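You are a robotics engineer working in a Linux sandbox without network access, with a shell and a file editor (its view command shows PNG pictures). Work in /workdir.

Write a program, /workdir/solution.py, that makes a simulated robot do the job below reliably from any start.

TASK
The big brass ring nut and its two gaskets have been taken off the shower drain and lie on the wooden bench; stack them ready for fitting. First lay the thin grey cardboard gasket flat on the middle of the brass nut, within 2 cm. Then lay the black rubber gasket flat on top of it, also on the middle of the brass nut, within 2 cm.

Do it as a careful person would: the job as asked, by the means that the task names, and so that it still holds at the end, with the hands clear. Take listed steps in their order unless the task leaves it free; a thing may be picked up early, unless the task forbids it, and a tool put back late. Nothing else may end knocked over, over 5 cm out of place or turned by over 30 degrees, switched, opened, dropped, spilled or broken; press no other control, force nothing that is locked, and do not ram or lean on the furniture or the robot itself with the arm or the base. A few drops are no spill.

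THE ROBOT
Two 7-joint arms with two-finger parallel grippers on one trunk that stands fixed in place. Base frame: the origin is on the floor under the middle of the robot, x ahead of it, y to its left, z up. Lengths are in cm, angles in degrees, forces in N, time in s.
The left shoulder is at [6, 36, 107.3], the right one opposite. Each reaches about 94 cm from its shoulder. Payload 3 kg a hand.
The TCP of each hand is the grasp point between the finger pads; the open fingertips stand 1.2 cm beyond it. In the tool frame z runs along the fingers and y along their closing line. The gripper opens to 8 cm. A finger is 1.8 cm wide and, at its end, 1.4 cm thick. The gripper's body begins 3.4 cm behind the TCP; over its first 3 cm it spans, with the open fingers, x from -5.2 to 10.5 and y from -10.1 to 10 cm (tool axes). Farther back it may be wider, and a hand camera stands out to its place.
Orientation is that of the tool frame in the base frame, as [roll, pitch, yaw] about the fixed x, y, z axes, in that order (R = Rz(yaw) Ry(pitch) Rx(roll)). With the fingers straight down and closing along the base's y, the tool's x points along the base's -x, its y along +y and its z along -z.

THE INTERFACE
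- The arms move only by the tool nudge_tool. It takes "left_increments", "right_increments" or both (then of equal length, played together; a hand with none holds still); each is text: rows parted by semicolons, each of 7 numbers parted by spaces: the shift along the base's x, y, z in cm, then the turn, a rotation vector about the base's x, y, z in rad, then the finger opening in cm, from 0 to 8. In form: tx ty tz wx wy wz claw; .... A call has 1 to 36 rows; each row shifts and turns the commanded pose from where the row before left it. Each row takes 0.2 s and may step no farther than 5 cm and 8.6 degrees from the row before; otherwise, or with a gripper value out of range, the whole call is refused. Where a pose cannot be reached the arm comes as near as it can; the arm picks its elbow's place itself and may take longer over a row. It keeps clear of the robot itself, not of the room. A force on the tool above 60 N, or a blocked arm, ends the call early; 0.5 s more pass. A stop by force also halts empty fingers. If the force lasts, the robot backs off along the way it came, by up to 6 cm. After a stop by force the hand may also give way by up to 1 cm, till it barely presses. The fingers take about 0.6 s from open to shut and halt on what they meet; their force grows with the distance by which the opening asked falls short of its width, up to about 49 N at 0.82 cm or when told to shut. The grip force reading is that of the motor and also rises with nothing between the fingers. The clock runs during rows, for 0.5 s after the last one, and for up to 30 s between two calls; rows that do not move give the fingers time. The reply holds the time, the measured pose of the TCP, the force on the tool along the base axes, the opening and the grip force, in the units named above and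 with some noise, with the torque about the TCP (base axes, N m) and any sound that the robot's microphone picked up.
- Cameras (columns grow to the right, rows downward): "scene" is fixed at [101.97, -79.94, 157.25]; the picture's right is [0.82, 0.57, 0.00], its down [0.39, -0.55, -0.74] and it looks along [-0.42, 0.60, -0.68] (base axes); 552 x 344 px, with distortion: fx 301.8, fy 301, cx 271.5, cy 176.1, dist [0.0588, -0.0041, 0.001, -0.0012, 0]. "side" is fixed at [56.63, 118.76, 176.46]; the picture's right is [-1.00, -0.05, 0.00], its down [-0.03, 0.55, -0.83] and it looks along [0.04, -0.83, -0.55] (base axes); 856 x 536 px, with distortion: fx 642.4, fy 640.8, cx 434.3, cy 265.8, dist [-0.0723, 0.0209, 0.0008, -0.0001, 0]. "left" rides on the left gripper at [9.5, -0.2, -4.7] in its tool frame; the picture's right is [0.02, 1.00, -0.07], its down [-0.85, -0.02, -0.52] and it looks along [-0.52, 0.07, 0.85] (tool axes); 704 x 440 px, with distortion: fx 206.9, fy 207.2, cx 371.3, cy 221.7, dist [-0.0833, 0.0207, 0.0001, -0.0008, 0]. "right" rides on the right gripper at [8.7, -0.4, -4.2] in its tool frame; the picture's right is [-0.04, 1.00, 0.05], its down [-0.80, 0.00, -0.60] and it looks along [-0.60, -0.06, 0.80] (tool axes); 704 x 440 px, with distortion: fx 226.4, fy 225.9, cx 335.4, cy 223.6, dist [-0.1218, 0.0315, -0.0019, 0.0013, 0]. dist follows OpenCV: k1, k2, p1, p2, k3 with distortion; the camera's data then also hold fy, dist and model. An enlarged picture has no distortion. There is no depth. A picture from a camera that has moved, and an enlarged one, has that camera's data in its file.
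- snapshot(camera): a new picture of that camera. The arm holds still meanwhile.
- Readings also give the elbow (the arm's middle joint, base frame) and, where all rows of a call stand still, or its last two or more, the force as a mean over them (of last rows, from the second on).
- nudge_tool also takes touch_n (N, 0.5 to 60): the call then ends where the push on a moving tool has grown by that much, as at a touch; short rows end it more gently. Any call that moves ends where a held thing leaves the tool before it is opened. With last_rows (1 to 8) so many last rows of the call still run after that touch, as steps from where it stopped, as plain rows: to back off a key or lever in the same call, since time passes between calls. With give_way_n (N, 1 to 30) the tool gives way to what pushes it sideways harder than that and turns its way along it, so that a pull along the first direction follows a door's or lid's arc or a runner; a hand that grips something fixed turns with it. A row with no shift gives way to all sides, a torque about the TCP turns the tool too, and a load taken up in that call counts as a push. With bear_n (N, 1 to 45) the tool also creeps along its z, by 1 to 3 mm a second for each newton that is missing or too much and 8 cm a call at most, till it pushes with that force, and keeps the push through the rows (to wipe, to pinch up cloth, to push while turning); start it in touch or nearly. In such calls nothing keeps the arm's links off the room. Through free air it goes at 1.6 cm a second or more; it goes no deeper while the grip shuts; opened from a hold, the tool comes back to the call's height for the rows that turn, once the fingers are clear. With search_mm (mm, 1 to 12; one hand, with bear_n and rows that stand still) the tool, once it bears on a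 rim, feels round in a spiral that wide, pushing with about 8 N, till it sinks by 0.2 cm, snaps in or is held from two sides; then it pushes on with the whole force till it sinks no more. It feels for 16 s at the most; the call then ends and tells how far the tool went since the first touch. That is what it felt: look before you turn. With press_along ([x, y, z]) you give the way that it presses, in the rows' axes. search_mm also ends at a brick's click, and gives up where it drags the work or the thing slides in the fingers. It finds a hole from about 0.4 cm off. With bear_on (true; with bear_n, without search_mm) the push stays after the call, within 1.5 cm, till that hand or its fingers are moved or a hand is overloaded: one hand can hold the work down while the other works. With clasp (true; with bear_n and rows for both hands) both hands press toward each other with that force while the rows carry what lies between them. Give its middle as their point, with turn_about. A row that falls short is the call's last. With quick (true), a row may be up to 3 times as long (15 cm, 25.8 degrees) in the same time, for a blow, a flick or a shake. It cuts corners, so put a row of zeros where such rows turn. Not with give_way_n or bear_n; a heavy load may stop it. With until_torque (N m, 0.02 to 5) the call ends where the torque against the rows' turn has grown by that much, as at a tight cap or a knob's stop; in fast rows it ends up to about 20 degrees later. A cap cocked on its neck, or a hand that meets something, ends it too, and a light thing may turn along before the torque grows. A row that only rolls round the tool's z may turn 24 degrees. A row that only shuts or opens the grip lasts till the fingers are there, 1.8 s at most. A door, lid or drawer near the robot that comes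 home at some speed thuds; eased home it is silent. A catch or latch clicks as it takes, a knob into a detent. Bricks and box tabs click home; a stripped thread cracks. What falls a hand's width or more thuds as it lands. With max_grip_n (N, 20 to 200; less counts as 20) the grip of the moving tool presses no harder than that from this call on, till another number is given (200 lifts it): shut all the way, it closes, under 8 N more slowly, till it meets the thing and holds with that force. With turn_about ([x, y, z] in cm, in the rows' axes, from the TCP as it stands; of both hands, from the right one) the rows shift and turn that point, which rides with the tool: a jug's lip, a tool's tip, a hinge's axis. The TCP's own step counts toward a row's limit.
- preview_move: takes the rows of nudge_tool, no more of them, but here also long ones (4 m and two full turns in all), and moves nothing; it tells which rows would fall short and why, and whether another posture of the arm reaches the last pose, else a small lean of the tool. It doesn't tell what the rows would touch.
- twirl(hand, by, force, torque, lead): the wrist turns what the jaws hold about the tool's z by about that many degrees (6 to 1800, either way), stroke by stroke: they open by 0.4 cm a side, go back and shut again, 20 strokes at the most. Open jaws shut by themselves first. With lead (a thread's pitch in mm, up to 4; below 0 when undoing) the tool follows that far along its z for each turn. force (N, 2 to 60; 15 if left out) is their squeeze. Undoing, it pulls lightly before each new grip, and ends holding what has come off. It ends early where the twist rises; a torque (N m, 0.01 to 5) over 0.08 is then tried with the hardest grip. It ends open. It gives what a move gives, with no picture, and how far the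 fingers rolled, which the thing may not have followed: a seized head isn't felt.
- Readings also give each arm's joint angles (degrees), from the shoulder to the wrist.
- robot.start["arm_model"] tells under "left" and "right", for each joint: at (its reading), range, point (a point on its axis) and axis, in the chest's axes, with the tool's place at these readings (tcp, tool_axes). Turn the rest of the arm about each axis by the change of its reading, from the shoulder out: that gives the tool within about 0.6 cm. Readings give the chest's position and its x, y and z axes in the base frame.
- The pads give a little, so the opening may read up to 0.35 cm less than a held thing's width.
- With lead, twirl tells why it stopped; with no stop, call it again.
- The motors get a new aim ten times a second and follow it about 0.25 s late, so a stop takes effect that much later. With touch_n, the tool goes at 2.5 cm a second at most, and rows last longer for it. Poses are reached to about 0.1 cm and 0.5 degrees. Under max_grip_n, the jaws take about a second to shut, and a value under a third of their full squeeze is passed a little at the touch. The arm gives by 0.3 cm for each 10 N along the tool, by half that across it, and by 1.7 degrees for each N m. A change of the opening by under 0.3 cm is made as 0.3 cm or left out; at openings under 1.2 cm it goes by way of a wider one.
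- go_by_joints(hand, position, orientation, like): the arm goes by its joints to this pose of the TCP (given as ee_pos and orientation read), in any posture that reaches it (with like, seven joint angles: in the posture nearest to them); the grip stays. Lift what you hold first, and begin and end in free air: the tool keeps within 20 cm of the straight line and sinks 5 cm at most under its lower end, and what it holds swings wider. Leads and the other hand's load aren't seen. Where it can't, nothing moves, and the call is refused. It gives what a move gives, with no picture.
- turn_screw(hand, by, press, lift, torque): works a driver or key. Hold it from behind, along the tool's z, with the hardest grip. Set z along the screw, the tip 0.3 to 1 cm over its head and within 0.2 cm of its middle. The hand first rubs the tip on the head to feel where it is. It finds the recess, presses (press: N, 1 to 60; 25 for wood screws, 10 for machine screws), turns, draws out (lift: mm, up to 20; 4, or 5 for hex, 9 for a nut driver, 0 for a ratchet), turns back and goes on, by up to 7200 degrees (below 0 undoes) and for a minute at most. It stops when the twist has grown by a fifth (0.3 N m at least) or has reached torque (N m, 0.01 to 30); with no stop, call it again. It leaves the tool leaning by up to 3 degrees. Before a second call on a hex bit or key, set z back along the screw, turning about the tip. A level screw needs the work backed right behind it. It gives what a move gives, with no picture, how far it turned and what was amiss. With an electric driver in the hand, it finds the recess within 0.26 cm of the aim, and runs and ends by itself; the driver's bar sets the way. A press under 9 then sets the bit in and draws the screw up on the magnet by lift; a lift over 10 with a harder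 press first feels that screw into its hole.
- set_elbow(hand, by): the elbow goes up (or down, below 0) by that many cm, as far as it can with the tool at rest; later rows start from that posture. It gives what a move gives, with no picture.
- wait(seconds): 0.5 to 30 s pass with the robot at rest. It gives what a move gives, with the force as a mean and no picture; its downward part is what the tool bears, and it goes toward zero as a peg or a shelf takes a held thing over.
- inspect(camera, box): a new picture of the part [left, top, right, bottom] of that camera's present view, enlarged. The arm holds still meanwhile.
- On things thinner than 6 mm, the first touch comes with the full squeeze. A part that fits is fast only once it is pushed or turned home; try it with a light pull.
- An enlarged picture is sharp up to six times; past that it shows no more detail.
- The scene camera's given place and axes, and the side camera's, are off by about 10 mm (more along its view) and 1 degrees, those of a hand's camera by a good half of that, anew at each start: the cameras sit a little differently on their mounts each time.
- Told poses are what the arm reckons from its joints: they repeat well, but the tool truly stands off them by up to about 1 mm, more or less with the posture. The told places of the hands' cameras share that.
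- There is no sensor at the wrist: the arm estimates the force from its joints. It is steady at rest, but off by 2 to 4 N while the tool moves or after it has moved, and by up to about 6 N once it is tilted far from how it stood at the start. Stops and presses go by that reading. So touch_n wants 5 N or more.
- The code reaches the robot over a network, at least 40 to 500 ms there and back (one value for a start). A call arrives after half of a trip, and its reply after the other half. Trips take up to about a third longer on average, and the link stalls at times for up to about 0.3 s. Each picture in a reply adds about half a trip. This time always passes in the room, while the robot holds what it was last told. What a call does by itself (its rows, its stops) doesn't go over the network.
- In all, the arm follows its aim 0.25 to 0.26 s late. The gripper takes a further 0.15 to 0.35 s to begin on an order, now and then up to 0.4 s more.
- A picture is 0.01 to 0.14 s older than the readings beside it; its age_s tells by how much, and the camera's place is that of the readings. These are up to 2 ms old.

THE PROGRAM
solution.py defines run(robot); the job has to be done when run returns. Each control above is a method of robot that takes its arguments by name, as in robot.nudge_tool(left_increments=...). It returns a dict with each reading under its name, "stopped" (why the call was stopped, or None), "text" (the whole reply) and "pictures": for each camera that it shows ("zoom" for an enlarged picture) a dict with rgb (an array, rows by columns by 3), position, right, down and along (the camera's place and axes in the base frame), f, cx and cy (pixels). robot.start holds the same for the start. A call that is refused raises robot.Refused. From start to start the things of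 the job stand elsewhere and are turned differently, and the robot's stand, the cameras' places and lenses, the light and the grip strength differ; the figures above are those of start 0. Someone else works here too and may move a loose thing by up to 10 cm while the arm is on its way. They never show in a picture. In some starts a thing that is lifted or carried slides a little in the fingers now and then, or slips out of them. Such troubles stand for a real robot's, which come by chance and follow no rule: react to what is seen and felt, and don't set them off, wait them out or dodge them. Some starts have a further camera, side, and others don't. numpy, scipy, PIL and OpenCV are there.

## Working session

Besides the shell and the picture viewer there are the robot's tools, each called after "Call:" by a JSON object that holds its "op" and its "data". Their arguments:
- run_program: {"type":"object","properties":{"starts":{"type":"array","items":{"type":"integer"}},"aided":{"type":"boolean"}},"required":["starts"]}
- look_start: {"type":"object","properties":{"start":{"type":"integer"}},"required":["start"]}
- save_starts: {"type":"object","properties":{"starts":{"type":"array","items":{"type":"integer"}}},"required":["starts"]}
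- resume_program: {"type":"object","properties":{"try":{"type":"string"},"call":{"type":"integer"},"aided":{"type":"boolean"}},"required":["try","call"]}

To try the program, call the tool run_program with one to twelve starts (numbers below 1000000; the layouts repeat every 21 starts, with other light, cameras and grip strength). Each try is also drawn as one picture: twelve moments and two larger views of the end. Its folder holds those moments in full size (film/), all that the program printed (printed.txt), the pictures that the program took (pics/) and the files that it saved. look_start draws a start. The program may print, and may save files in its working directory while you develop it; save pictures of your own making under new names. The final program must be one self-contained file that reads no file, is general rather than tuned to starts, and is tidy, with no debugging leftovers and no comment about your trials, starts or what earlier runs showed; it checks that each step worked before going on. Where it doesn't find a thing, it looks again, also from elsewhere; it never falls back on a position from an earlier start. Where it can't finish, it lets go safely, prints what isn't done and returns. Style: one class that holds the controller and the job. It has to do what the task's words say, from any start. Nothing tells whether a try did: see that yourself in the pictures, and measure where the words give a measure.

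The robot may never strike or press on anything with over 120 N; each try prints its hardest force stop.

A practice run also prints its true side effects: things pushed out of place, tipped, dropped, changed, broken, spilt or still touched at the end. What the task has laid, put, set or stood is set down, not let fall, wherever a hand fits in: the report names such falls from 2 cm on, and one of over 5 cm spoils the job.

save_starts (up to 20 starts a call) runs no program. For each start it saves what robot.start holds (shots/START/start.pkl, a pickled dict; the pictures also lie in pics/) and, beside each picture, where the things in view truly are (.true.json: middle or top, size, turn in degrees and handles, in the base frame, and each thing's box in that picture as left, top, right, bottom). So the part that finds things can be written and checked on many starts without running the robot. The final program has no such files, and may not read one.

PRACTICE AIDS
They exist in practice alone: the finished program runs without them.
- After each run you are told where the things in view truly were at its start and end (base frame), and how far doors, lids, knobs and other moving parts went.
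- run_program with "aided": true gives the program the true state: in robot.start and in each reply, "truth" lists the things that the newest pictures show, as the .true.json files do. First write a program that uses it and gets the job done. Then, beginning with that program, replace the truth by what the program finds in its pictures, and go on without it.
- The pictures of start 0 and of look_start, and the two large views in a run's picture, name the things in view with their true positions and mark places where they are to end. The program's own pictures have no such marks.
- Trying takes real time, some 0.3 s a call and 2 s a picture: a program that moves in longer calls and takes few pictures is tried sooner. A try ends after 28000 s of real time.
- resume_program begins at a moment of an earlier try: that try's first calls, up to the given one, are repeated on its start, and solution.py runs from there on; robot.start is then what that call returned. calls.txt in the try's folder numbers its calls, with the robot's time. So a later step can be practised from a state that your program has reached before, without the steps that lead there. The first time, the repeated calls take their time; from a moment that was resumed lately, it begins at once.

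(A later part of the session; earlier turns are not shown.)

```bash
cd /workdir; mkdir -p dev; cat > dev/common.py <<'E'
import pickle, json, glob, numpy as np, cv2
def load(s):
    d=pickle.load(open(f'/workdir/shots/{s}/start.pkl','rb'))
    T={}
    for f in glob.glob(f'/workdir/shots/{s}/pics/*.true.json'):
        for t in json.load(open(f))['things']: T[t['name']]=t
    return d,T
E
python3 -c "
import sys; sys.path.insert(0,'dev')
from common import *
for s in range(40):
    d,T=load(s)
    print(s, list(d['pictures'].keys()), d['left_ee_pos'], d['right_ee_pos'], d['pictures']['scene']['position'])
    for n,t in sorted(T.items()): print('     ',n,t['centre'],t['size'],t['foot_top_z'],t['tilt'])
ims=[]
for s in range(21):
    d,T=load(s)
    im=cv2.resize(d['pictures']['scene']['rgb'],(552,344))[:,:,::-1].copy()
    cv2.putText(im,str(s),(5,25),0,0.9,(0,255,255),2)
    ims.append(im)
for k in range(2):
    sub=ims[k*12:k*12+12]
    while len(sub)<12: sub.append(ims[0]*0)
    cv2.imwrite(f'dev/m{k}.png',np.vstack([np.hstack(sub[i*3:i*3+3]) for i in range(4)]))
"
```

```text
0 ['scene', 'right', 'left', 'side'] [41.28, 58.65, 107.66] [56.11, -34.8, 103.97] [101.97 -79.94 157.25]
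      brass lock nut [77.6, -16.3, 84.9] [11.5, 11.5, 1.4] [84.3, 85.6] 0
      cardboard gasket [71.2, 27.1, 84.3] [11.5, 11.5, 0.2] [84.3, 84.4] 0
      flat rubber gasket [73.7, -51.6, 84.4] [11.5, 11.5, 0.4] [84.3, 84.6] 0
1 ['scene', 'right', 'left', 'side'] [57.44, 37.74, 95.68] [54.79, -3.55, 93.1] [ 80.51 -48.89 140.85]
      brass lock nut [74.5, 25.3, 74.2] [10.2, 10.2, 1.2] [73.6, 74.8] 0
      cardboard gasket [77.6, 47.1, 73.7] [10.2, 10.2, 0.1] [73.6, 73.8] 0
      flat rubber gasket [66.3, -12.2, 73.8] [10.2, 10.2, 0.3] [73.6, 73.9] 0
      lid [63.5, 66.4, 83.7] [11.2, 11.2, 0.9] [83.2, 84.1] 0
      long pvc pipe [63.9, 10.1, 80.8] [5.8, 5.6, 14.3] [73.6, 87.9] 0
      washing soda tub [63.5, 66.4, 78.7] [10.4, 10.4, 10.2] [73.6, 83.8] 0
2 ['scene', 'right', 'left', 'side'] [55.41, 36.95, 97.52] [48.35, -3.84, 102.84] [  1.4   58.73 138.53]
      brass lock nut [70.3, 14.4, 74.5] [10.2, 10.2, 1.2] [73.9, 75.1] 0
      cardboard gasket [58.2, 48.0, 74.0] [10.2, 10.2, 0.1] [73.9, 74.0] 0
      flat rubber gasket [63.2, -11.4, 74.0] [10.2, 10.2, 0.3] [73.9, 74.2] 0
      long pvc pipe [67.9, -29.5, 81.0] [5.8, 5.6, 14.3] [73.9, 88.2] 0
      measuring jug [61.9, 72.2, 80.7] [15.3, 10.6, 13.7] [73.9, 87.6] 0
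      medium pvc pipe [58.9, 27.5, 79.6] [5.8, 5.6, 11.5] [73.9, 85.3] 0
3 ['scene', 'right', 'left', 'side'] [52.23, 45.38, 99.87] [63.98, -11.09, 101.39] [ 83.91  58.78 153.69]
      brass lock nut [76.8, 8.1, 80.9] [11.0, 11.0, 1.3] [80.2, 81.5] 0
      cardboard gasket [68.7, 34.2, 80.3] [11.0, 11.0, 0.2] [80.2, 80.4] 0
      flat rubber gasket [61.0, 3.0, 80.4] [11.0, 11.0, 0.4] [80.2, 80.6] 0
      long pvc pipe [57.1, 20.4, 87.9] [6.2, 6.0, 15.4] [80.2, 95.7] 0
      measuring jug [58.4, 58.9, 87.4] [17.2, 11.9, 14.3] [80.2, 94.5] 0
4 ['scene', 'right', 'left', 'side'] [53.24, 24.97, 106.49] [62.15, -22.95, 105.73] [ 87.88 -32.28 168.16]
      brass lock nut [38.2, 4.2, 85.5] [11.5, 11.5, 1.4] [84.8, 86.2] 0
      brass shower drain [88.8, 13.3, 97.7] [8.9, 8.9, 5.2] [93.1, 102.3] 155
      cardboard gasket [37.0, 29.9, 84.9] [11.5, 11.5, 0.2] [84.8, 85.0] 0
      flat rubber gasket [60.2, -28.5, 85.0] [11.5, 11.5, 0.4] [84.8, 85.2] 0
      flat steel drain key [89.8, 13.1, 98.8] [7.3, 2.0, 0.2] [97.9, 99.7] 156
      inner caulking nut [89.1, 13.3, 98.4] [7.8, 7.8, 1.6] [95.6, 101.1] 25
      lid [47.1, 55.7, 96.2] [12.7, 12.7, 1.0] [95.7, 96.7] 0
      long pvc pipe [55.8, 20.3, 92.9] [6.5, 6.3, 16.1] [84.8, 100.9] 0
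      measuring jug [52.3, -56.8, 93.0] [17.9, 12.4, 16.4] [84.8, 101.1] 0
      red nozzle cap [87.2, -45.6, 87.7] [1.4, 1.4, 2.5] [86.9, 88.4] 90
      ribbed rubber pipe seal [88.3, 13.4, 96.6] [7.8, 7.8, 2.2] [93.6, 99.6] 25
      steel drain strainer [90.0, 13.1, 100.3] [11.8, 11.8, 1.1] [96.8, 103.7] 25
      washing soda tub [47.1, 55.7, 90.6] [11.8, 11.8, 11.5] [84.8, 96.3] 0
5 ['scene', 'right', 'left', 'side'] [51.13, 20.19, 103.92] [51.06, -22.89, 95.64] [ 71.36 -48.52 147.37]
      brass lock nut [74.8, -10.9, 75.8] [10.3, 10.3, 1.2] [75.1, 76.4] 0
      cardboard gasket [61.2, 5.1, 75.2] [10.2, 10.2, 0.1] [75.1, 75.3] 0
      flat rubber gasket [58.1, -13.7, 75.3] [10.2, 10.2, 0.3] [75.1, 75.5] 0
      lid [62.8, -37.1, 84.8] [10.8, 10.8, 0.9] [84.4, 85.3] 0
      washing soda tub [62.8, -37.1, 80.0] [10.0, 10.0, 9.8] [75.1, 84.9] 0
6 ['scene', 'right', 'left', 'side'] [64.01, 10.53, 103.46] [50.65, -29.85, 103.24] [103.85 -69.07 132.3 ]
      brass lock nut [71.7, -13.4, 76.8] [10.4, 10.4, 1.3] [76.1, 77.4] 0
      cardboard gasket [60.4, 20.2, 76.2] [10.4, 10.4, 0.1] [76.1, 76.3] 0
      flat rubber gasket [64.8, -39.5, 76.3] [10.4, 10.4, 0.3] [76.1, 76.5] 0
      long pvc pipe [78.1, -28.3, 83.5] [5.9, 5.7, 14.6] [76.1, 90.8] 0
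      medium pvc pipe [76.3, 4.3, 82.0] [5.9, 5.7, 11.7] [76.1, 87.9] 0
7 ['scene', 'right', 'left', 'side'] [42.13, 57.42, 103.43] [46.83, -30.48, 98.76] [101.17  79.16 146.92]
      brass lock nut [74.7, -21.2, 76.1] [10.3, 10.3, 1.2] [75.5, 76.7] 0
      cardboard gasket [79.3, 5.6, 75.6] [10.2, 10.2, 0.1] [75.5, 75.7] 0
      flat rubber gasket [77.0, -34.6, 75.7] [10.2, 10.2, 0.3] [75.5, 75.8] 0
8 ['scene', 'right', 'left', 'side'] [54.75, 39.73, 93.78] [53.59, -14.33, 103.19] [ 75.15 -26.63 151.34]
      brass lock nut [58.9, 12.6, 74.2] [10.0, 10.0, 1.2] [73.6, 74.8] 0
      cardboard gasket [53.3, 32.1, 73.7] [10.0, 10.0, 0.1] [73.6, 73.8] 0
      flat rubber gasket [67.6, -3.4, 73.8] [10.0, 10.0, 0.3] [73.6, 74.0] 0
      flat screwdriver [85.7, 64.3, 75.1] [20.5, 3.2, 3.0] [73.6, 76.6] 0
      lid [73.3, -23.3, 82.9] [10.3, 10.3, 0.8] [82.5, 83.3] 0
      washing soda tub [73.3, -23.3, 78.3] [9.6, 9.6, 9.4] [73.6, 83.0] 0
9 ['scene', 'right', 'left', 'side'] [24.55, 73.65, 102.15] [63.34, 0.09, 109.89] [ 99.5   86.32 153.23]
      brass lock nut [59.4, 12.7, 81.4] [11.1, 11.1, 1.3] [80.7, 82.1] 0
      cardboard gasket [59.9, 69.7, 80.8] [11.1, 11.1, 0.2] [80.7, 80.9] 0
      flat rubber gasket [66.9, -11.5, 80.9] [11.1, 11.1, 0.4] [80.7, 81.1] 0
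      long pvc pipe [63.7, 29.2, 88.5] [6.3, 6.1, 15.6] [80.7, 96.3] 0
10 ['scene', 'right', 'left', 'side'] [48.12, 6.35, 98.33] [43.87, -29.66, 102.93] [101.79 -28.7  151.38]
      brass lock nut [70.2, -14.4, 75.6] [10.2, 10.2, 1.2] [75.0, 76.2] 0
      cardboard gasket [59.9, 8.5, 75.1] [10.2, 10.2, 0.1] [75.0, 75.1] 0
      flat rubber gasket [65.1, -33.2, 75.1] [10.2, 10.2, 0.3] [75.0, 75.3] 0
      long pvc pipe [59.9, -50.4, 82.1] [5.8, 5.6, 14.3] [75.0, 89.3] 0
      short pvc pipe [77.7, -44.5, 79.8] [5.8, 5.6, 9.6] [75.0, 84.5] 0
11 ['scene', 'right', 'left', 'side'] [62.5, 21.67, 94.35] [53.1, -31.82, 97.35] [ -2.49 -61.84 137.24]
      brass lock nut [62.0, 1.4, 76.1] [10.3, 10.3, 1.2] [75.5, 76.7] 0
      cardboard gasket [64.5, 30.0, 75.6] [10.3, 10.3, 0.1] [75.5, 75.7] 0
      flat rubber gasket [73.1, -44.6, 75.7] [10.3, 10.3, 0.3] [75.5, 75.8] 0
      long pvc pipe [74.1, -23.9, 82.7] [5.8, 5.7, 14.4] [75.5, 89.9] 0
      medium pvc pipe [63.0, -19.4, 81.3] [5.8, 5.7, 11.6] [75.5, 87.0] 0
12 ['scene', 'right', 'left', 'side'] [25.6, 73.1, 97.53] [57.66, -2.94, 96.64] [ 99.01  89.04 143.25]
      brass lock nut [67.2, 23.3, 76.3] [10.4, 10.4, 1.3] [75.7, 76.9] 0
      cardboard gasket [67.7, 42.7, 75.7] [10.3, 10.3, 0.1] [75.7, 75.8] 0
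      flat rubber gasket [68.9, 4.7, 75.8] [10.3, 10.3, 0.3] [75.7, 76.0] 0
      short pvc pipe [62.4, 60.3, 80.5] [5.8, 5.7, 9.7] [75.7, 85.4] 0
13 ['scene', 'right', 'left', 'side'] [51.36, 83.0, 91.72] [55.54, -18.39, 96.64] [125.75  18.03 174.75]
      brass lock nut [68.1, 2.4, 73.2] [10.1, 10.1, 1.2] [72.6, 73.8] 0
      cardboard gasket [73.5, 42.7, 72.7] [10.1, 10.1, 0.1] [72.6, 72.8] 0
      flat rubber gasket [74.5, -33.4, 72.8] [10.1, 10.1, 0.3] [72.6, 73.0] 0
      lid [77.0, -14.9, 82.1] [10.6, 10.6, 0.8] [81.7, 82.6] 0
      steel parts tray [86.0, 80.5, 73.6] [25.6, 17.2, 1.9] [72.6, 74.6] 0
      washing soda tub [77.0, -14.9, 77.4] [9.8, 9.8, 9.6] [72.6, 82.2] 0
14 ['scene', 'right', 'left', 'side'] [59.88, 26.98, 104.14] [61.76, -18.82, 105.47] [ 95.74 -30.68 155.87]
      brass lock nut [66.3, 5.8, 82.6] [11.2, 11.2, 1.4] [81.9, 83.3] 0
      cardboard gasket [74.1, 22.2, 82.0] [11.2, 11.2, 0.2] [81.9, 82.1] 0
      flat rubber gasket [75.0, -11.3, 82.1] [11.2, 11.2, 0.4] [81.9, 82.3] 0
      measuring jug [67.9, -36.7, 89.3] [18.3, 12.7, 14.8] [81.9, 96.7] 0
      short pvc pipe [80.9, 3.1, 87.2] [6.3, 6.2, 10.5] [81.9, 92.4] 0
15 ['scene', 'right', 'left', 'side'] [52.81, 10.95, 101.5] [51.36, -38.96, 92.79] [103.89  33.46 137.6 ]
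      brass lock nut [64.9, -24.9, 72.8] [9.9, 9.9, 1.2] [72.2, 73.4] 0
      cardboard gasket [77.4, 10.5, 72.3] [9.9, 9.9, 0.1] [72.2, 72.3] 0
      flat rubber gasket [79.4, -30.3, 72.3] [9.9, 9.9, 0.3] [72.2, 72.5] 0
      lid [75.2, -9.5, 81.7] [10.6, 10.6, 0.9] [81.3, 82.2] 0
      washing soda tub [75.2, -9.5, 77.0] [9.9, 9.9, 9.7] [72.2, 81.8] 0
16 ['scene', 'right', 'left', 'side'] [56.51, 3.02, 105.64] [43.41, -39.08, 107.13] [109.63  -4.21 172.28]
      brass lock nut [61.3, -13.4, 82.2] [11.1, 11.1, 1.3] [81.5, 82.9] 0
      cardboard gasket [73.3, 15.6, 81.6] [11.1, 11.1, 0.2] [81.5, 81.7] 0
      flat rubber gasket [63.5, -62.5, 81.7] [11.1, 11.1, 0.4] [81.5, 81.9] 0
      medium pvc pipe [66.8, -40.6, 87.8] [6.3, 6.1, 12.5] [81.5, 94.0] 0
17 ['scene', 'right', 'left', 'side'] [43.2, 40.94, 109.88] [48.36, -3.72, 101.31] [ 31.23  89.58 139.8 ]
      brass lock nut [59.9, 15.5, 81.5] [11.2, 11.2, 1.4] [80.8, 82.2] 0
      cardboard gasket [52.9, 46.1, 80.9] [11.2, 11.2, 0.2] [80.8, 81.0] 0
      flat rubber gasket [70.1, -0.2, 81.0] [11.2, 11.2, 0.4] [80.8, 81.2] 0
18 ['scene', 'right', 'left', 'side'] [53.28, 11.79, 101.51] [56.09, -33.1, 108.49] [111.04  70.2  171.88]
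      brass lock nut [75.9, -7.6, 81.1] [11.1, 11.1, 1.3] [80.4, 81.8] 0
      cardboard gasket [62.1, 21.3, 80.5] [11.0, 11.0, 0.2] [80.4, 80.6] 0
      flat rubber gasket [72.2, -36.4, 80.6] [11.0, 11.0, 0.4] [80.4, 80.8] 0
      measuring jug [60.6, 47.4, 88.2] [18.6, 12.9, 15.6] [80.4, 96.0] 0
      medium pvc pipe [68.9, -53.1, 86.6] [6.2, 6.1, 12.4] [80.4, 92.8] 0
      short pvc pipe [62.5, 4.9, 85.6] [6.2, 6.1, 10.4] [80.4, 90.8] 0
19 ['scene', 'right', 'left', 'side'] [28.11, 71.71, 103.13] [40.62, -6.03, 105.68] [ 66.2  -49.79 154.02]
      brass lock nut [69.0, 8.6, 83.2] [11.4, 11.4, 1.4] [82.5, 83.8] 0
      cardboard gasket [69.8, 59.5, 82.6] [11.4, 11.4, 0.2] [82.5, 82.7] 0
      flat rubber gasket [75.9, -9.3, 82.7] [11.4, 11.4, 0.4] [82.5, 82.8] 0
20 ['scene', 'right', 'left', 'side'] [49.62, 13.3, 109.44] [47.59, -34.11, 109.83] [ 74.03 -81.88 143.92]
      brass lock nut [78.8, -17.7, 83.4] [11.3, 11.3, 1.4] [82.7, 84.1] 0
      cardboard gasket [61.7, 24.3, 82.8] [11.2, 11.2, 0.2] [82.7, 82.9] 0
      flat rubber gasket [63.4, -40.3, 82.9] [11.2, 11.2, 0.4] [82.7, 83.1] 0
      lid [78.4, 35.8, 93.9] [12.4, 12.4, 1.0] [93.4, 94.4] 0
      long pvc pipe [80.7, 0.9, 90.6] [6.3, 6.2, 15.8] [82.7, 98.5] 0
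      washing soda tub [78.4, 35.8, 88.4] [11.5, 11.5, 11.3] [82.7, 94.0] 0
21 ['scene', 'right', 'left', 'side'] [41.35, 58.61, 105.88] [46.91, -33.1, 108.07] [107.67  42.73 186.22]
      brass lock nut [77.6, -16.3, 84.9] [11.5, 11.5, 1.4] [84.3, 85.6] 0
      cardboard gasket [71.2, 27.1, 84.3] [11.5, 11.5, 0.2] [84.3, 84.4] 0
      flat rubber gasket [73.7, -51.6, 84.4] [11.5, 11.5, 0.4] [84.3, 84.6] 0
22 ['scene', 'right', 'left', 'side'] [27.99, 71.73, 93.57] [53.78, -2.55, 93.98] [ 95.18 -36.07 150.93]
      brass lock nut [74.5, 25.3, 74.2] [10.2, 10.2, 1.2] [73.6, 74.8] 0
      cardboard gasket [77.7, 47.1, 73.7] [10.2, 10.2, 0.1] [73.6, 73.8] 0
      flat rubber gasket [66.3, -12.2, 73.8] [10.2, 10.2, 0.3] [73.6, 73.9] 0
      lid [63.6, 66.4, 83.7] [11.2, 11.2, 0.9] [83.2, 84.1] 0
      long pvc pipe [63.9, 10.1, 80.8] [5.8, 5.6, 14.3] [73.6, 87.9] 0
      washing soda tub [63.6, 66.4, 78.7] [10.4, 10.4, 10.2] [73.6, 83.8] 0
23 ['scene', 'right', 'left', 'side'] [44.42, 31.97, 101.05] [63.57, -2.74, 93.99] [ 81.8   62.74 155.79]
      brass lock nut [70.3, 14.4, 74.5] [10.2, 10.2, 1.2] [73.9, 75.1] 0
      brass shower drain [103.4, 9.6, 85.4] [7.9, 7.9, 4.6] [81.0, 89.9] 153
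      cardboard gasket [58.2, 48.0, 74.0] [10.2, 10.2, 0.1] [73.9, 74.0] 0
      flat rubber gasket [63.2, -11.4, 74.0] [10.2, 10.2, 0.3] [73.9, 74.2] 0
      flat steel drain key [103.8, 9.1, 86.3] [6.5, 1.8, 0.2] [85.1, 87.5] 153
      inner caulking nut [103.6, 9.4, 86.0] [6.9, 6.9, 1.4] [83.2, 88.7] 27
      long pvc pipe [67.9, -29.5, 81.0] [5.8, 5.6, 14.3] [73.9, 88.2] 0
      medium pvc pipe [58.9, 27.5, 79.6] [5.8, 5.6, 11.5] [73.9, 85.3] 0
      ribbed rubber pipe seal [103.1, 9.9, 84.5] [6.9, 6.9, 1.9] [81.5, 87.4] 27
      steel drain strainer [104.2, 8.8, 87.6] [10.4, 10.4, 1.0] [84.0, 91.3] 27
24 ['scene', 'right', 'left', 'side'] [43.39, 31.25, 109.21] [48.15, -5.75, 103.33] [ 90.33  72.   136.9 ]
      brass lock nut [76.8, 8.1, 80.9] [11.0, 11.0, 1.3] [80.2, 81.5] 0
      cardboard gasket [68.7, 34.2, 80.3] [11.0, 11.0, 0.2] [80.2, 80.4] 0
      flat rubber gasket [61.0, 3.0, 80.4] [11.0, 11.0, 0.4] [80.2, 80.6] 0
      long pvc pipe [57.1, 20.4, 87.9] [6.2, 6.0, 15.4] [80.2, 95.7] 0
      measuring jug [58.4, 58.9, 87.4] [17.2, 11.9, 14.3] [80.2, 94.5] 0
25 ['scene', 'right', 'left', 'side'] [57.27, 21.39, 108.75] [59.36, -25.84, 112.38] [ 43.75  53.86 172.11]
      brass lock nut [38.2, 4.2, 85.5] [11.5, 11.5, 1.4] [84.8, 86.2] 0
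      brass shower drain [88.8, 13.4, 97.6] [8.9, 8.9, 5.2] [93.1, 102.0] 158
      cardboard gasket [37.0, 29.9, 84.9] [11.5, 11.5, 0.2] [84.8, 85.0] 0
      flat rubber gasket [60.2, -28.5, 85.0] [11.5, 11.5, 0.4] [84.8, 85.2] 0
      flat steel drain key [89.4, 13.8, 99.0] [7.3, 2.0, 0.2] [97.4, 100.6] 156
      inner caulking nut [89.0, 13.5, 98.2] [7.8, 7.8, 1.6] [95.7, 100.7] 22
      lid [47.1, 55.7, 96.2] [12.7, 12.7, 1.0] [95.7, 96.7] 0
      long pvc pipe [55.8, 20.3, 92.9] [6.5, 6.3, 16.1] [84.8, 100.9] 0
      measuring jug [52.3, -56.8, 93.0] [17.9, 12.4, 16.4] [84.8, 101.1] 0
      ribbed rubber pipe seal [88.4, 13.1, 96.4] [7.8, 7.8, 2.2] [93.6, 99.2] 22
      steel drain strainer [89.6, 14.1, 100.1] [11.8, 11.8, 1.1] [96.9, 103.4] 22
      washing soda tub [47.1, 55.7, 90.6] [11.8, 11.8, 11.5] [84.8, 96.3] 0
26 ['scene', 'right', 'left', 'side'] [60.84, 23.14, 97.01] [55.11, -30.44, 104.21] [118.44  20.98 177.77]
      brass lock nut [74.8, -10.9, 75.8] [10.3, 10.3, 1.2] [75.1, 76.4] 0
      cardboard gasket [61.2, 5.0, 75.2] [10.2, 10.2, 0.1] [75.1, 75.3] 0
      flat rubber gasket [58.1, -13.7, 75.3] [10.2, 10.2, 0.3] [75.1, 75.5] 0
      lid [62.8, -37.1, 84.8] [10.8, 10.8, 0.9] [84.4, 85.3] 0
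      washing soda tub [62.8, -37.1, 80.0] [10.0, 10.0, 9.8] [75.1, 84.9] 0
27 ['scene', 'right', 'left', 'side'] [64.79, 18.27, 101.73] [55.39, -36.77, 96.91] [100.82 -67.23 137.83]
      brass lock nut [71.7, -13.4, 76.8] [10.4, 10.4, 1.3] [76.1, 77.4] 0
      cardboard gasket [60.4, 20.2, 76.2] [10.4, 10.4, 0.1] [76.1, 76.3] 0
      flat rubber gasket [64.8, -39.5, 76.3] [10.4, 10.4, 0.3] [76.1, 76.5] 0
      long pvc pipe [78.0, -28.3, 83.5] [5.9, 5.7, 14.6] [76.1, 90.8] 0
      medium pvc pipe [76.3, 4.3, 82.0] [5.9, 5.7, 11.7] [76.1, 87.9] 0
      steel drain strainer [107.1, 9.1, 90.2] [10.7, 10.7, 1.0] [86.5, 93.9] 26
28 ['scene', 'right', 'left', 'side'] [42.03, 57.46, 97.61] [51.26, -44.06, 94.66] [ 85.38  79.47 152.89]
      brass lock nut [74.7, -21.2, 76.1] [10.3, 10.3, 1.2] [75.5, 76.7] 0
      cardboard gasket [79.3, 5.6, 75.6] [10.2, 10.2, 0.1] [75.5, 75.7] 0
      flat rubber gasket [77.0, -34.6, 75.7] [10.2, 10.2, 0.3] [75.5, 75.8] 0
29 ['scene', 'right', 'left', 'side'] [39.63, 35.16, 97.03] [64.26, -13.91, 100.33] [103.75  13.78 144.18]
      brass lock nut [58.9, 12.6, 74.2] [10.0, 10.0, 1.2] [73.6, 74.8] 0
      cardboard gasket [53.3, 32.1, 73.7] [10.0, 10.0, 0.1] [73.6, 73.8] 0
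      flat rubber gasket [67.6, -3.4, 73.8] [10.0, 10.0, 0.3] [73.6, 74.0] 0
      lid [73.3, -23.3, 82.9] [10.3, 10.3, 0.8] [82.5, 83.3] 0
      washing soda tub [73.3, -23.3, 78.3] [9.6, 9.6, 9.4] [73.6, 83.0] 0
30 ['scene', 'right', 'left', 'side'] [51.28, 41.31, 109.58] [59.34, -2.13, 102.81] [101.14  91.75 145.84]
      brass lock nut [59.4, 12.7, 81.4] [11.1, 11.1, 1.3] [80.7, 82.1] 0
      cardboard gasket [59.9, 69.7, 80.8] [11.1, 11.1, 0.2] [80.7, 80.9] 0
      flat rubber gasket [66.9, -11.5, 80.9] [11.1, 11.1, 0.4] [80.7, 81.1] 0
      long pvc pipe [63.6, 29.1, 88.5] [6.3, 6.1, 15.6] [80.7, 96.3] 0
31 ['scene', 'right', 'left', 'side'] [66.12, 20.17, 101.22] [46.84, -28.52, 99.94] [103.64   8.51 151.97]
      brass lock nut [70.2, -14.4, 75.6] [10.2, 10.2, 1.2] [75.0, 76.2] 0
      cardboard gasket [59.9, 8.5, 75.1] [10.2, 10.2, 0.1] [75.0, 75.1] 0
      flat rubber gasket [65.1, -33.2, 75.1] [10.2, 10.2, 0.3] [75.0, 75.3] 0
      flat screwdriver [92.5, 46.6, 76.3] [19.1, 3.0, 2.7] [75.0, 77.7] 0
      long pvc pipe [59.9, -50.4, 82.1] [5.8, 5.6, 14.3] [75.0, 89.3] 0
      short pvc pipe [65.9, 24.9, 79.8] [5.8, 5.6, 9.6] [75.0, 84.5] 0
32 ['scene', 'right', 'left', 'side'] [55.07, 13.69, 99.32] [48.96, -28.62, 102.27] [ 104.47 -105.22  158.7 ]
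      brass lock nut [62.0, 1.4, 76.1] [10.3, 10.3, 1.2] [75.5, 76.7] 0
      cardboard gasket [64.5, 30.0, 75.6] [10.3, 10.3, 0.1] [75.5, 75.7] 0
      flat rubber gasket [73.1, -44.6, 75.7] [10.3, 10.3, 0.3] [75.5, 75.8] 0
      long pvc pipe [74.1, -23.9, 82.7] [5.8, 5.7, 14.4] [75.5, 89.9] 0
      medium pvc pipe [63.0, -19.4, 81.3] [5.8, 5.7, 11.6] [75.5, 87.0] 0
33 ['scene', 'right', 'left', 'side'] [43.05, 39.85, 103.36] [56.97, -1.61, 99.2] [ 76.72  77.55 138.38]
      brass lock nut [67.2, 23.3, 76.3] [10.4, 10.4, 1.3] [75.7, 76.9] 0
      cardboard gasket [67.7, 42.7, 75.7] [10.3, 10.3, 0.1] [75.7, 75.8] 0
      flat rubber gasket [68.9, 4.7, 75.8] [10.3, 10.3, 0.3] [75.7, 76.0] 0
      short pvc pipe [62.4, 60.3, 80.5] [5.8, 5.7, 9.7] [75.7, 85.4] 0
34 ['scene', 'right', 'left', 'side'] [61.27, 24.1, 101.65] [52.16, -21.68, 99.19] [124.61   4.47 154.77]
      brass lock nut [68.1, 2.4, 73.2] [10.1, 10.1, 1.2] [72.6, 73.8] 0
      cardboard gasket [73.4, 42.7, 72.7] [10.1, 10.1, 0.1] [72.6, 72.8] 0
      flat rubber gasket [74.5, -33.4, 72.8] [10.1, 10.1, 0.3] [72.6, 73.0] 0
      lid [77.0, -14.8, 82.1] [10.6, 10.6, 0.8] [81.7, 82.6] 0
      long pvc pipe [64.1, 28.0, 79.7] [5.7, 5.5, 14.1] [72.6, 86.8] 0
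      washing soda tub [77.0, -14.8, 77.4] [9.8, 9.8, 9.6] [72.6, 82.2] 0
35 ['scene', 'right', 'left', 'side'] [59.07, 31.18, 109.68] [67.97, -16.05, 107.14] [ 90.39 -51.37 140.43]
      brass lock nut [66.3, 5.8, 82.6] [11.2, 11.2, 1.4] [81.9, 83.3] 0
      cardboard gasket [74.1, 22.2, 82.0] [11.2, 11.2, 0.2] [81.9, 82.1] 0
      flat rubber gasket [75.0, -11.3, 82.1] [11.2, 11.2, 0.4] [81.9, 82.3] 0
      measuring jug [67.9, -36.7, 89.3] [18.3, 12.7, 14.8] [81.9, 96.7] 0
      short pvc pipe [81.0, 3.1, 87.2] [6.3, 6.2, 10.5] [81.9, 92.4] 0
36 ['scene', 'right', 'left', 'side'] [66.73, 20.41, 99.11] [52.24, -35.84, 99.62] [ 75.53 -68.13 140.35]
      brass lock nut [64.9, -24.9, 72.8] [9.9, 9.9, 1.2] [72.2, 73.4] 0
      cardboard gasket [77.4, 10.5, 72.3] [9.9, 9.9, 0.1] [72.2, 72.3] 0
      flat rubber gasket [79.4, -30.3, 72.3] [9.9, 9.9, 0.3] [72.2, 72.5] 0
      lid [75.2, -9.5, 81.7] [10.6, 10.6, 0.9] [81.3, 82.2] 0
      washing soda tub [75.2, -9.5, 77.0] [9.9, 9.9, 9.7] [72.2, 81.8] 0
37 ['scene', 'right', 'left', 'side'] [65.34, 4.38, 105.41] [48.38, -39.22, 103.71] [109.49 -25.08 174.4 ]
      brass lock nut [61.3, -13.4, 82.2] [11.1, 11.1, 1.3] [81.5, 82.9] 0
      cardboard gasket [73.3, 15.6, 81.6] [11.1, 11.1, 0.2] [81.5, 81.7] 0
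      flat rubber gasket [63.5, -62.5, 81.7] [11.1, 11.1, 0.4] [81.5, 81.9] 0
      medium pvc pipe [66.9, -40.6, 87.8] [6.3, 6.1, 12.5] [81.5, 94.0] 0
38 ['scene', 'right', 'left', 'side'] [52.78, 41.69, 109.14] [65.5, -2.43, 110.1] [ 94.1  -30.2  145.69]
      brass lock nut [59.9, 15.5, 81.5] [11.2, 11.2, 1.4] [80.8, 82.2] 0
      cardboard gasket [52.9, 46.1, 80.9] [11.2, 11.2, 0.2] [80.8, 81.0] 0
      flat rubber gasket [70.1, -0.2, 81.0] [11.2, 11.2, 0.4] [80.8, 81.2] 0
39 ['scene', 'right', 'left', 'side'] [53.72, 19.61, 108.3] [58.37, -26.44, 107.52] [ 85.84 -70.82 146.74]
      brass lock nut [75.9, -7.6, 81.1] [11.1, 11.1, 1.3] [80.4, 81.8] 0
      cardboard gasket [62.1, 21.3, 80.5] [11.0, 11.0, 0.2] [80.4, 80.6] 0
      flat rubber gasket [72.2, -36.4, 80.6] [11.0, 11.0, 0.4] [80.4, 80.8] 0
      measuring jug [60.7, 47.4, 88.2] [18.6, 12.9, 15.6] [80.4, 96.0] 0
      medium pvc pipe [68.9, -53.1, 86.6] [6.2, 6.1, 12.4] [80.4, 92.8] 0
      short pvc pipe [62.5, 4.9, 85.6] [6.2, 6.1, 10.4] [80.4, 90.8] 0
```

View /workdir/dev/m0.png

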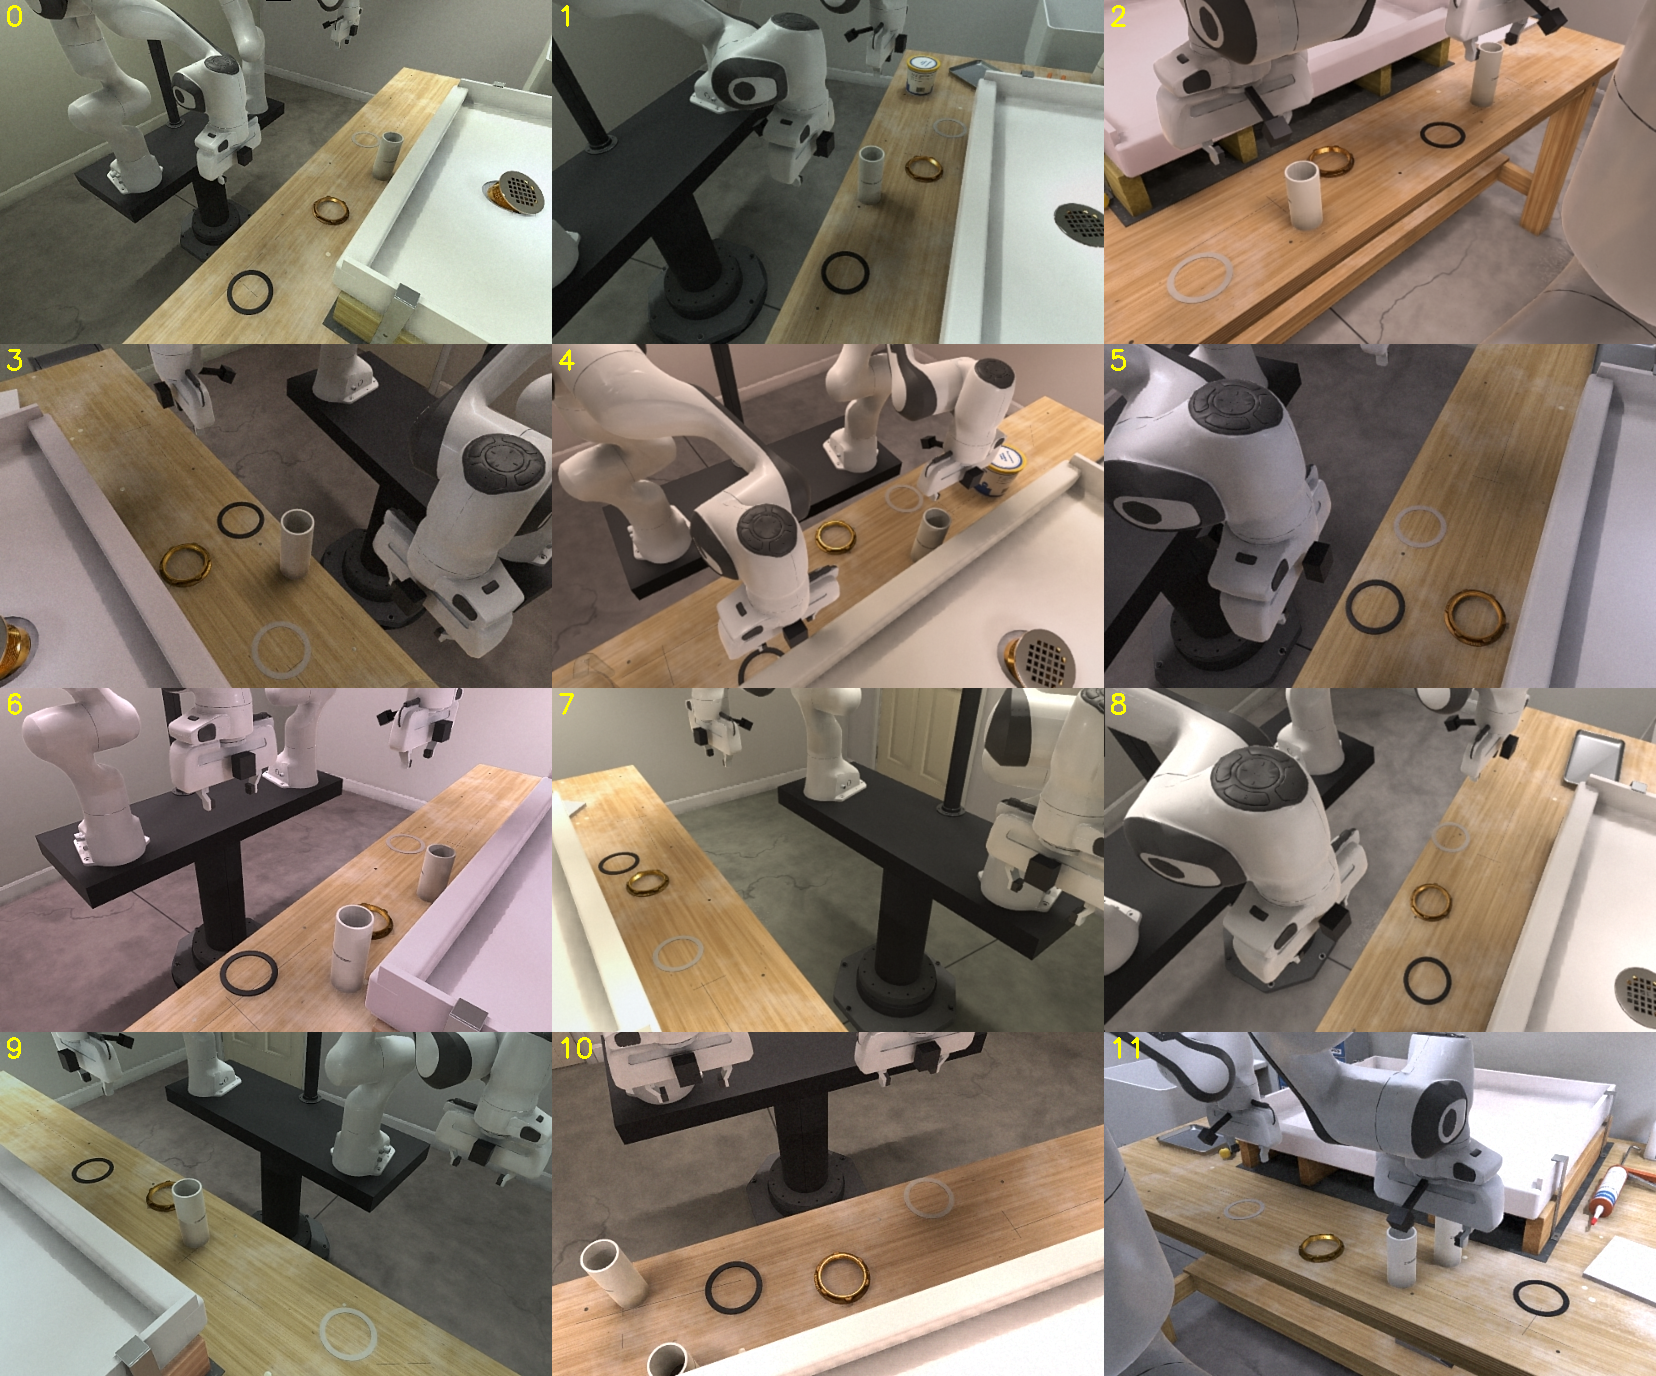

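View /workdir/dev/m1.png

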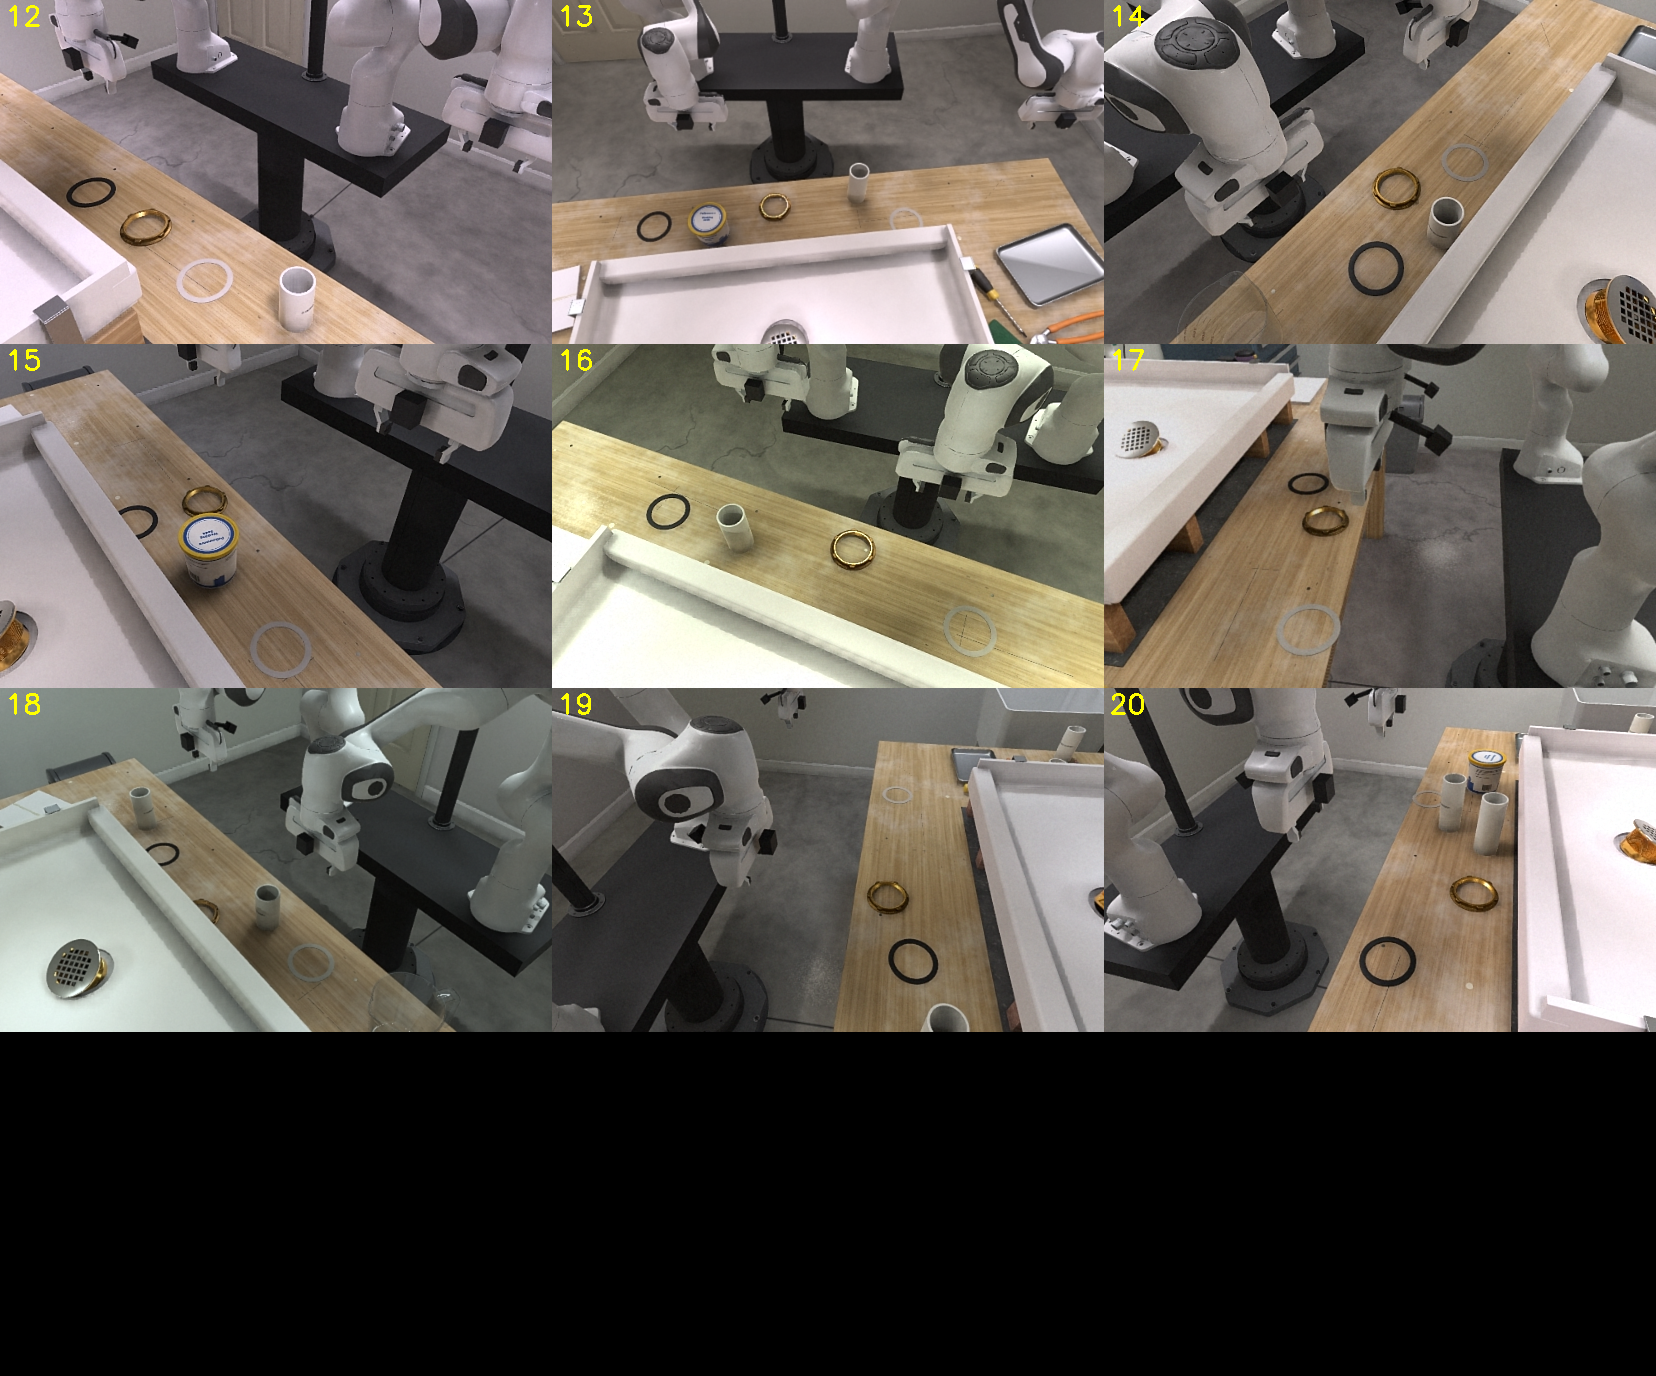

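```bash
cd /workdir; cat > dev/base.py <<'E'
import numpy as np, pickle, time
from scipy.spatial.transform import Rotation as Rot
def down(yaw): return Rot.from_euler('xyz',[180,0,180+yaw],degrees=True)
class B:
    def __init__(s,robot):
        s.r=robot; s.last=robot.start; s.n=0
        s.claw={'left':8,'right':8}
        s.T={t['name']:t for t in s.things(robot.start)}
    def things(s,rep):
        t=rep.get('truth') or []
        if isinstance(t,dict): t=t.get('things',[])
        return t
    def pose(s,h): return np.array(s.last[h+'_ee_pos']),Rot.from_euler('xyz',s.last[h+'_orientation'],degrees=True)
    def log(s,h,tag=''):
        l=s.last
        print(tag,'t',l['clock'],l[h+'_ee_pos'],l[h+'_orientation'],'F',l[h+'_contact_force'],'M',l[h+'_moment'],'w',l[h+'_width'],'g',l[h+'_grasp_force'],'stop',l['stopped'],list(l.get('pictures',{})))
    def move(s,h,p=None,R=None,claw=None,step=4,still=0,tag='',**kw):
        p0,R0=s.pose(h)
        if claw is not None: s.claw[h]=claw
        d=np.zeros(3) if p is None else np.array(p)-p0
        w=np.zeros(3) if R is None else (R*R0.inv()).as_rotvec()
        n=int(max(1,np.ceil(np.linalg.norm(d)/step),np.ceil(np.degrees(np.linalg.norm(w))/8)))
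        rows=[list(d/n)+list(w/n)+[s.claw[h]]]*n+[[0]*6+[s.claw[h]]]*still
        s.last=s.r.nudge_tool(**{h+'_increments':';'.join(' '.join('%.5f'%v for v in r) for r in rows)},**kw)
        s.log(h,tag); return s.last
    def snap(s,c,tag=''):
        rep=s.r.snapshot(camera=c); s.n+=1
        pickle.dump(rep,open('snap%02d_%s.pkl'%(s.n,c),'wb'))
        for t in s.things(rep):
            if 'gasket' in t['name'] or 'lock' in t['name']: print('    ',tag,t['name'],t['centre'],t['tilt'],t['foot_top_z'])
        return rep
E
cat dev/base.py > solution.py; cat >> solution.py <<'E'
def run(robot):
    print(robot.start.get('truth'))
    b=B(robot); h='left'
    t=b.T['cardboard gasket']; c=np.array(t['centre']); z=t['foot_top_z'][0]; R=t['size'][0]/2
    b.move(h,[c[0]-5,c[1]+5,z+28],down(0)); print(b.last['text']); print(list(b.last))
    b.snap(h)
    g=c+[0,R*0.9,0]
    b.move(h,[g[0],g[1],z+10],down(0),claw=3); b.snap(h)
    b.move(h,[g[0],g[1],z+2.5],down(0)); b.snap(h)
    b.move(h,[g[0],g[1],z+0.5],down(0),step=0.15,touch_n=6); print(b.last['text'])
    b.move(h,still=2); b.snap(h)
    b.move(h,claw=0,still=4,max_grip_n=20); print(b.last['text']); b.snap(h)
    b.move(h,[g[0],g[1],z+5],step=0.5); print(b.last['text']);b.snap(h); b.snap('side')
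    robot.inspect(camera='side',box=[320,320,480,420])
    b.move(h,[g[0],g[1],z+20],step=2); b.snap(h); b.snap('side')
E
```

```text
(no output)
```

Call:
{"op": "run_program", "data": {"starts": [0], "aided": true}}

```text
start 0: the program ran to its end; ended at 24 s after 18 calls; force stops 0; side effects: card gasket was dropped, not set down; cardboard gasket was let fall 8 cm into its place; picture: runs/003_start0/film.png
truly, at the start (base frame, cm): cardboard gasket middle [71.2, 27.1, 84.3], turned 121.0 degrees; brass lock nut middle [77.6, -16.3, 84.9], turned 126.0 degrees; flat rubber gasket middle [73.7, -51.6, 84.4], turned -110.0 degrees
truly, at the end (base frame, cm): cardboard gasket middle [75.7, 28.0, 84.3], turned -2.0 degrees; brass lock nut middle [77.6, -16.3, 84.9], turned 126.0 degrees; flat rubber gasket middle [73.7, -51.6, 84.4], turned -110.0 degrees; long pvc pipe middle [84.1, 9.5, 92.3], turned 83.0 degrees
14.0, 43.6, 12.1]
left_elbow: [30.6, 38.79, 128.49]
right_ee_pos: [56.1, -34.77, 103.95]
right_orientation: [-180.0, 0.1, -179.9]
right_contact_force: [2.0, -1.7, 0.9]
right_mean force: [1.95, -1.75, 0.85]
right_moment: [0.21, -0.01, 0.1]
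right_width: 8.01
right_grasp_force: 0.0
right_joint angles: [1.0, -5.9, 0.4, 130.4, 0.0, 55.5, 1.3]
right_elbow: [11.0, -35.92, 139.6]
left joints allow a turn about the tool's z of: [240.0, -140.0]
chest position: [-0.01, 0.01, 107.31]
chest axes: [[1.0, 0.0, 0.0001], [0.0, 1.0, 0.0], [-0.0001, 0.0, 1.0]]
      cardboard gasket [71.2, 27.0, 84.3] 0 [84.3, 84.4]
      brass lock nut [77.6, -16.3, 84.9] 0 [84.3, 85.6]
      flat rubber gasket [73.7, -51.6, 84.4] 0 [84.3, 84.6]
 t 19.6 [71.14, 32.27, 89.24] [180.0, 0.0, -180.0] F [-0.7, 1.2, -0.6] M [-0.22, -0.19, -0.25] w 1.23 g 17.3 stop None []
clock: 19.6
left_ee_pos: [71.14, 32.27, 89.24]
left_orientation: [180.0, 0.0, -180.0]
left_contact_force: [-0.7, 1.2, -0.6]
left_moment: [-0.22, -0.19, -0.25]
left_width: 1.23
left_grasp_force: 17.3
left_joint angles: [-12.7, 31.4, 17.6, 103.4, -12.5, 47.1, 11.1]
left_elbow: [29.2, 38.6, 130.19]
right_ee_pos: [56.12, -34.77, 103.95]
right_orientation: [-180.0, 0.1, -179.9]
right_contact_force: [2.1, -1.9, 0.9]
right_moment: [0.24, -0.01, 0.1]
right_width: 8.01
right_grasp_force: 0.1
right_joint angles: [1.0, -5.9, 0.4, 130.4, 0.0, 55.5, 1.3]
right_elbow: [11.0, -35.92, 139.6]
left joints allow a turn about the tool's z of: [240.0, -140.0]
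chest position: [0.0, 0.01, 107.31]
chest axes: [[1.0, 0.0, 0.0], [0.0, 1.0, 0.0], [0.0, 0.0, 1.0]]
      cardboard gasket [71.1, 27.0, 88.0] 0 [87.9, 88.1]
      brass lock nut [77.6, -16.3, 84.9] 0 [84.3, 85.6]
      flat rubber gasket [73.7, -51.6, 84.4] 0 [84.3, 84.6]
      cardboard gasket [71.1, 27.0, 88.0] 0 [87.9, 88.1]
      brass lock nut [77.6, -16.3, 84.9] 0 [84.3, 85.6]
      flat rubber gasket [73.7, -51.6, 84.4] 0 [84.3, 84.6]
 t 22.8 [71.14, 32.27, 97.74] [-179.8, -0.2, -179.9] F [0.6, 0.5, -0.2] M [0.09, -0.05, -0.1] w 0.0 g 38.0 stop stopped in row 5 (left hand): the held thing left the tool; the commanded pose is now the measured one []
      cardboard gasket [75.7, 28.0, 84.3] 0 [84.2, 84.4]
      brass lock nut [77.6, -16.3, 84.9] 0 [84.3, 85.6]
      flat rubber gasket [73.7, -51.6, 84.4] 0 [84.3, 84.6]
      cardboard gasket [75.7, 28.0, 84.3] 0 [84.2, 84.4]
      brass lock nut [77.6, -16.3, 84.9] 0 [84.3, 85.6]
      flat rubber gasket [73.7, -51.6, 84.4] 0 [84.3, 84.6]
```

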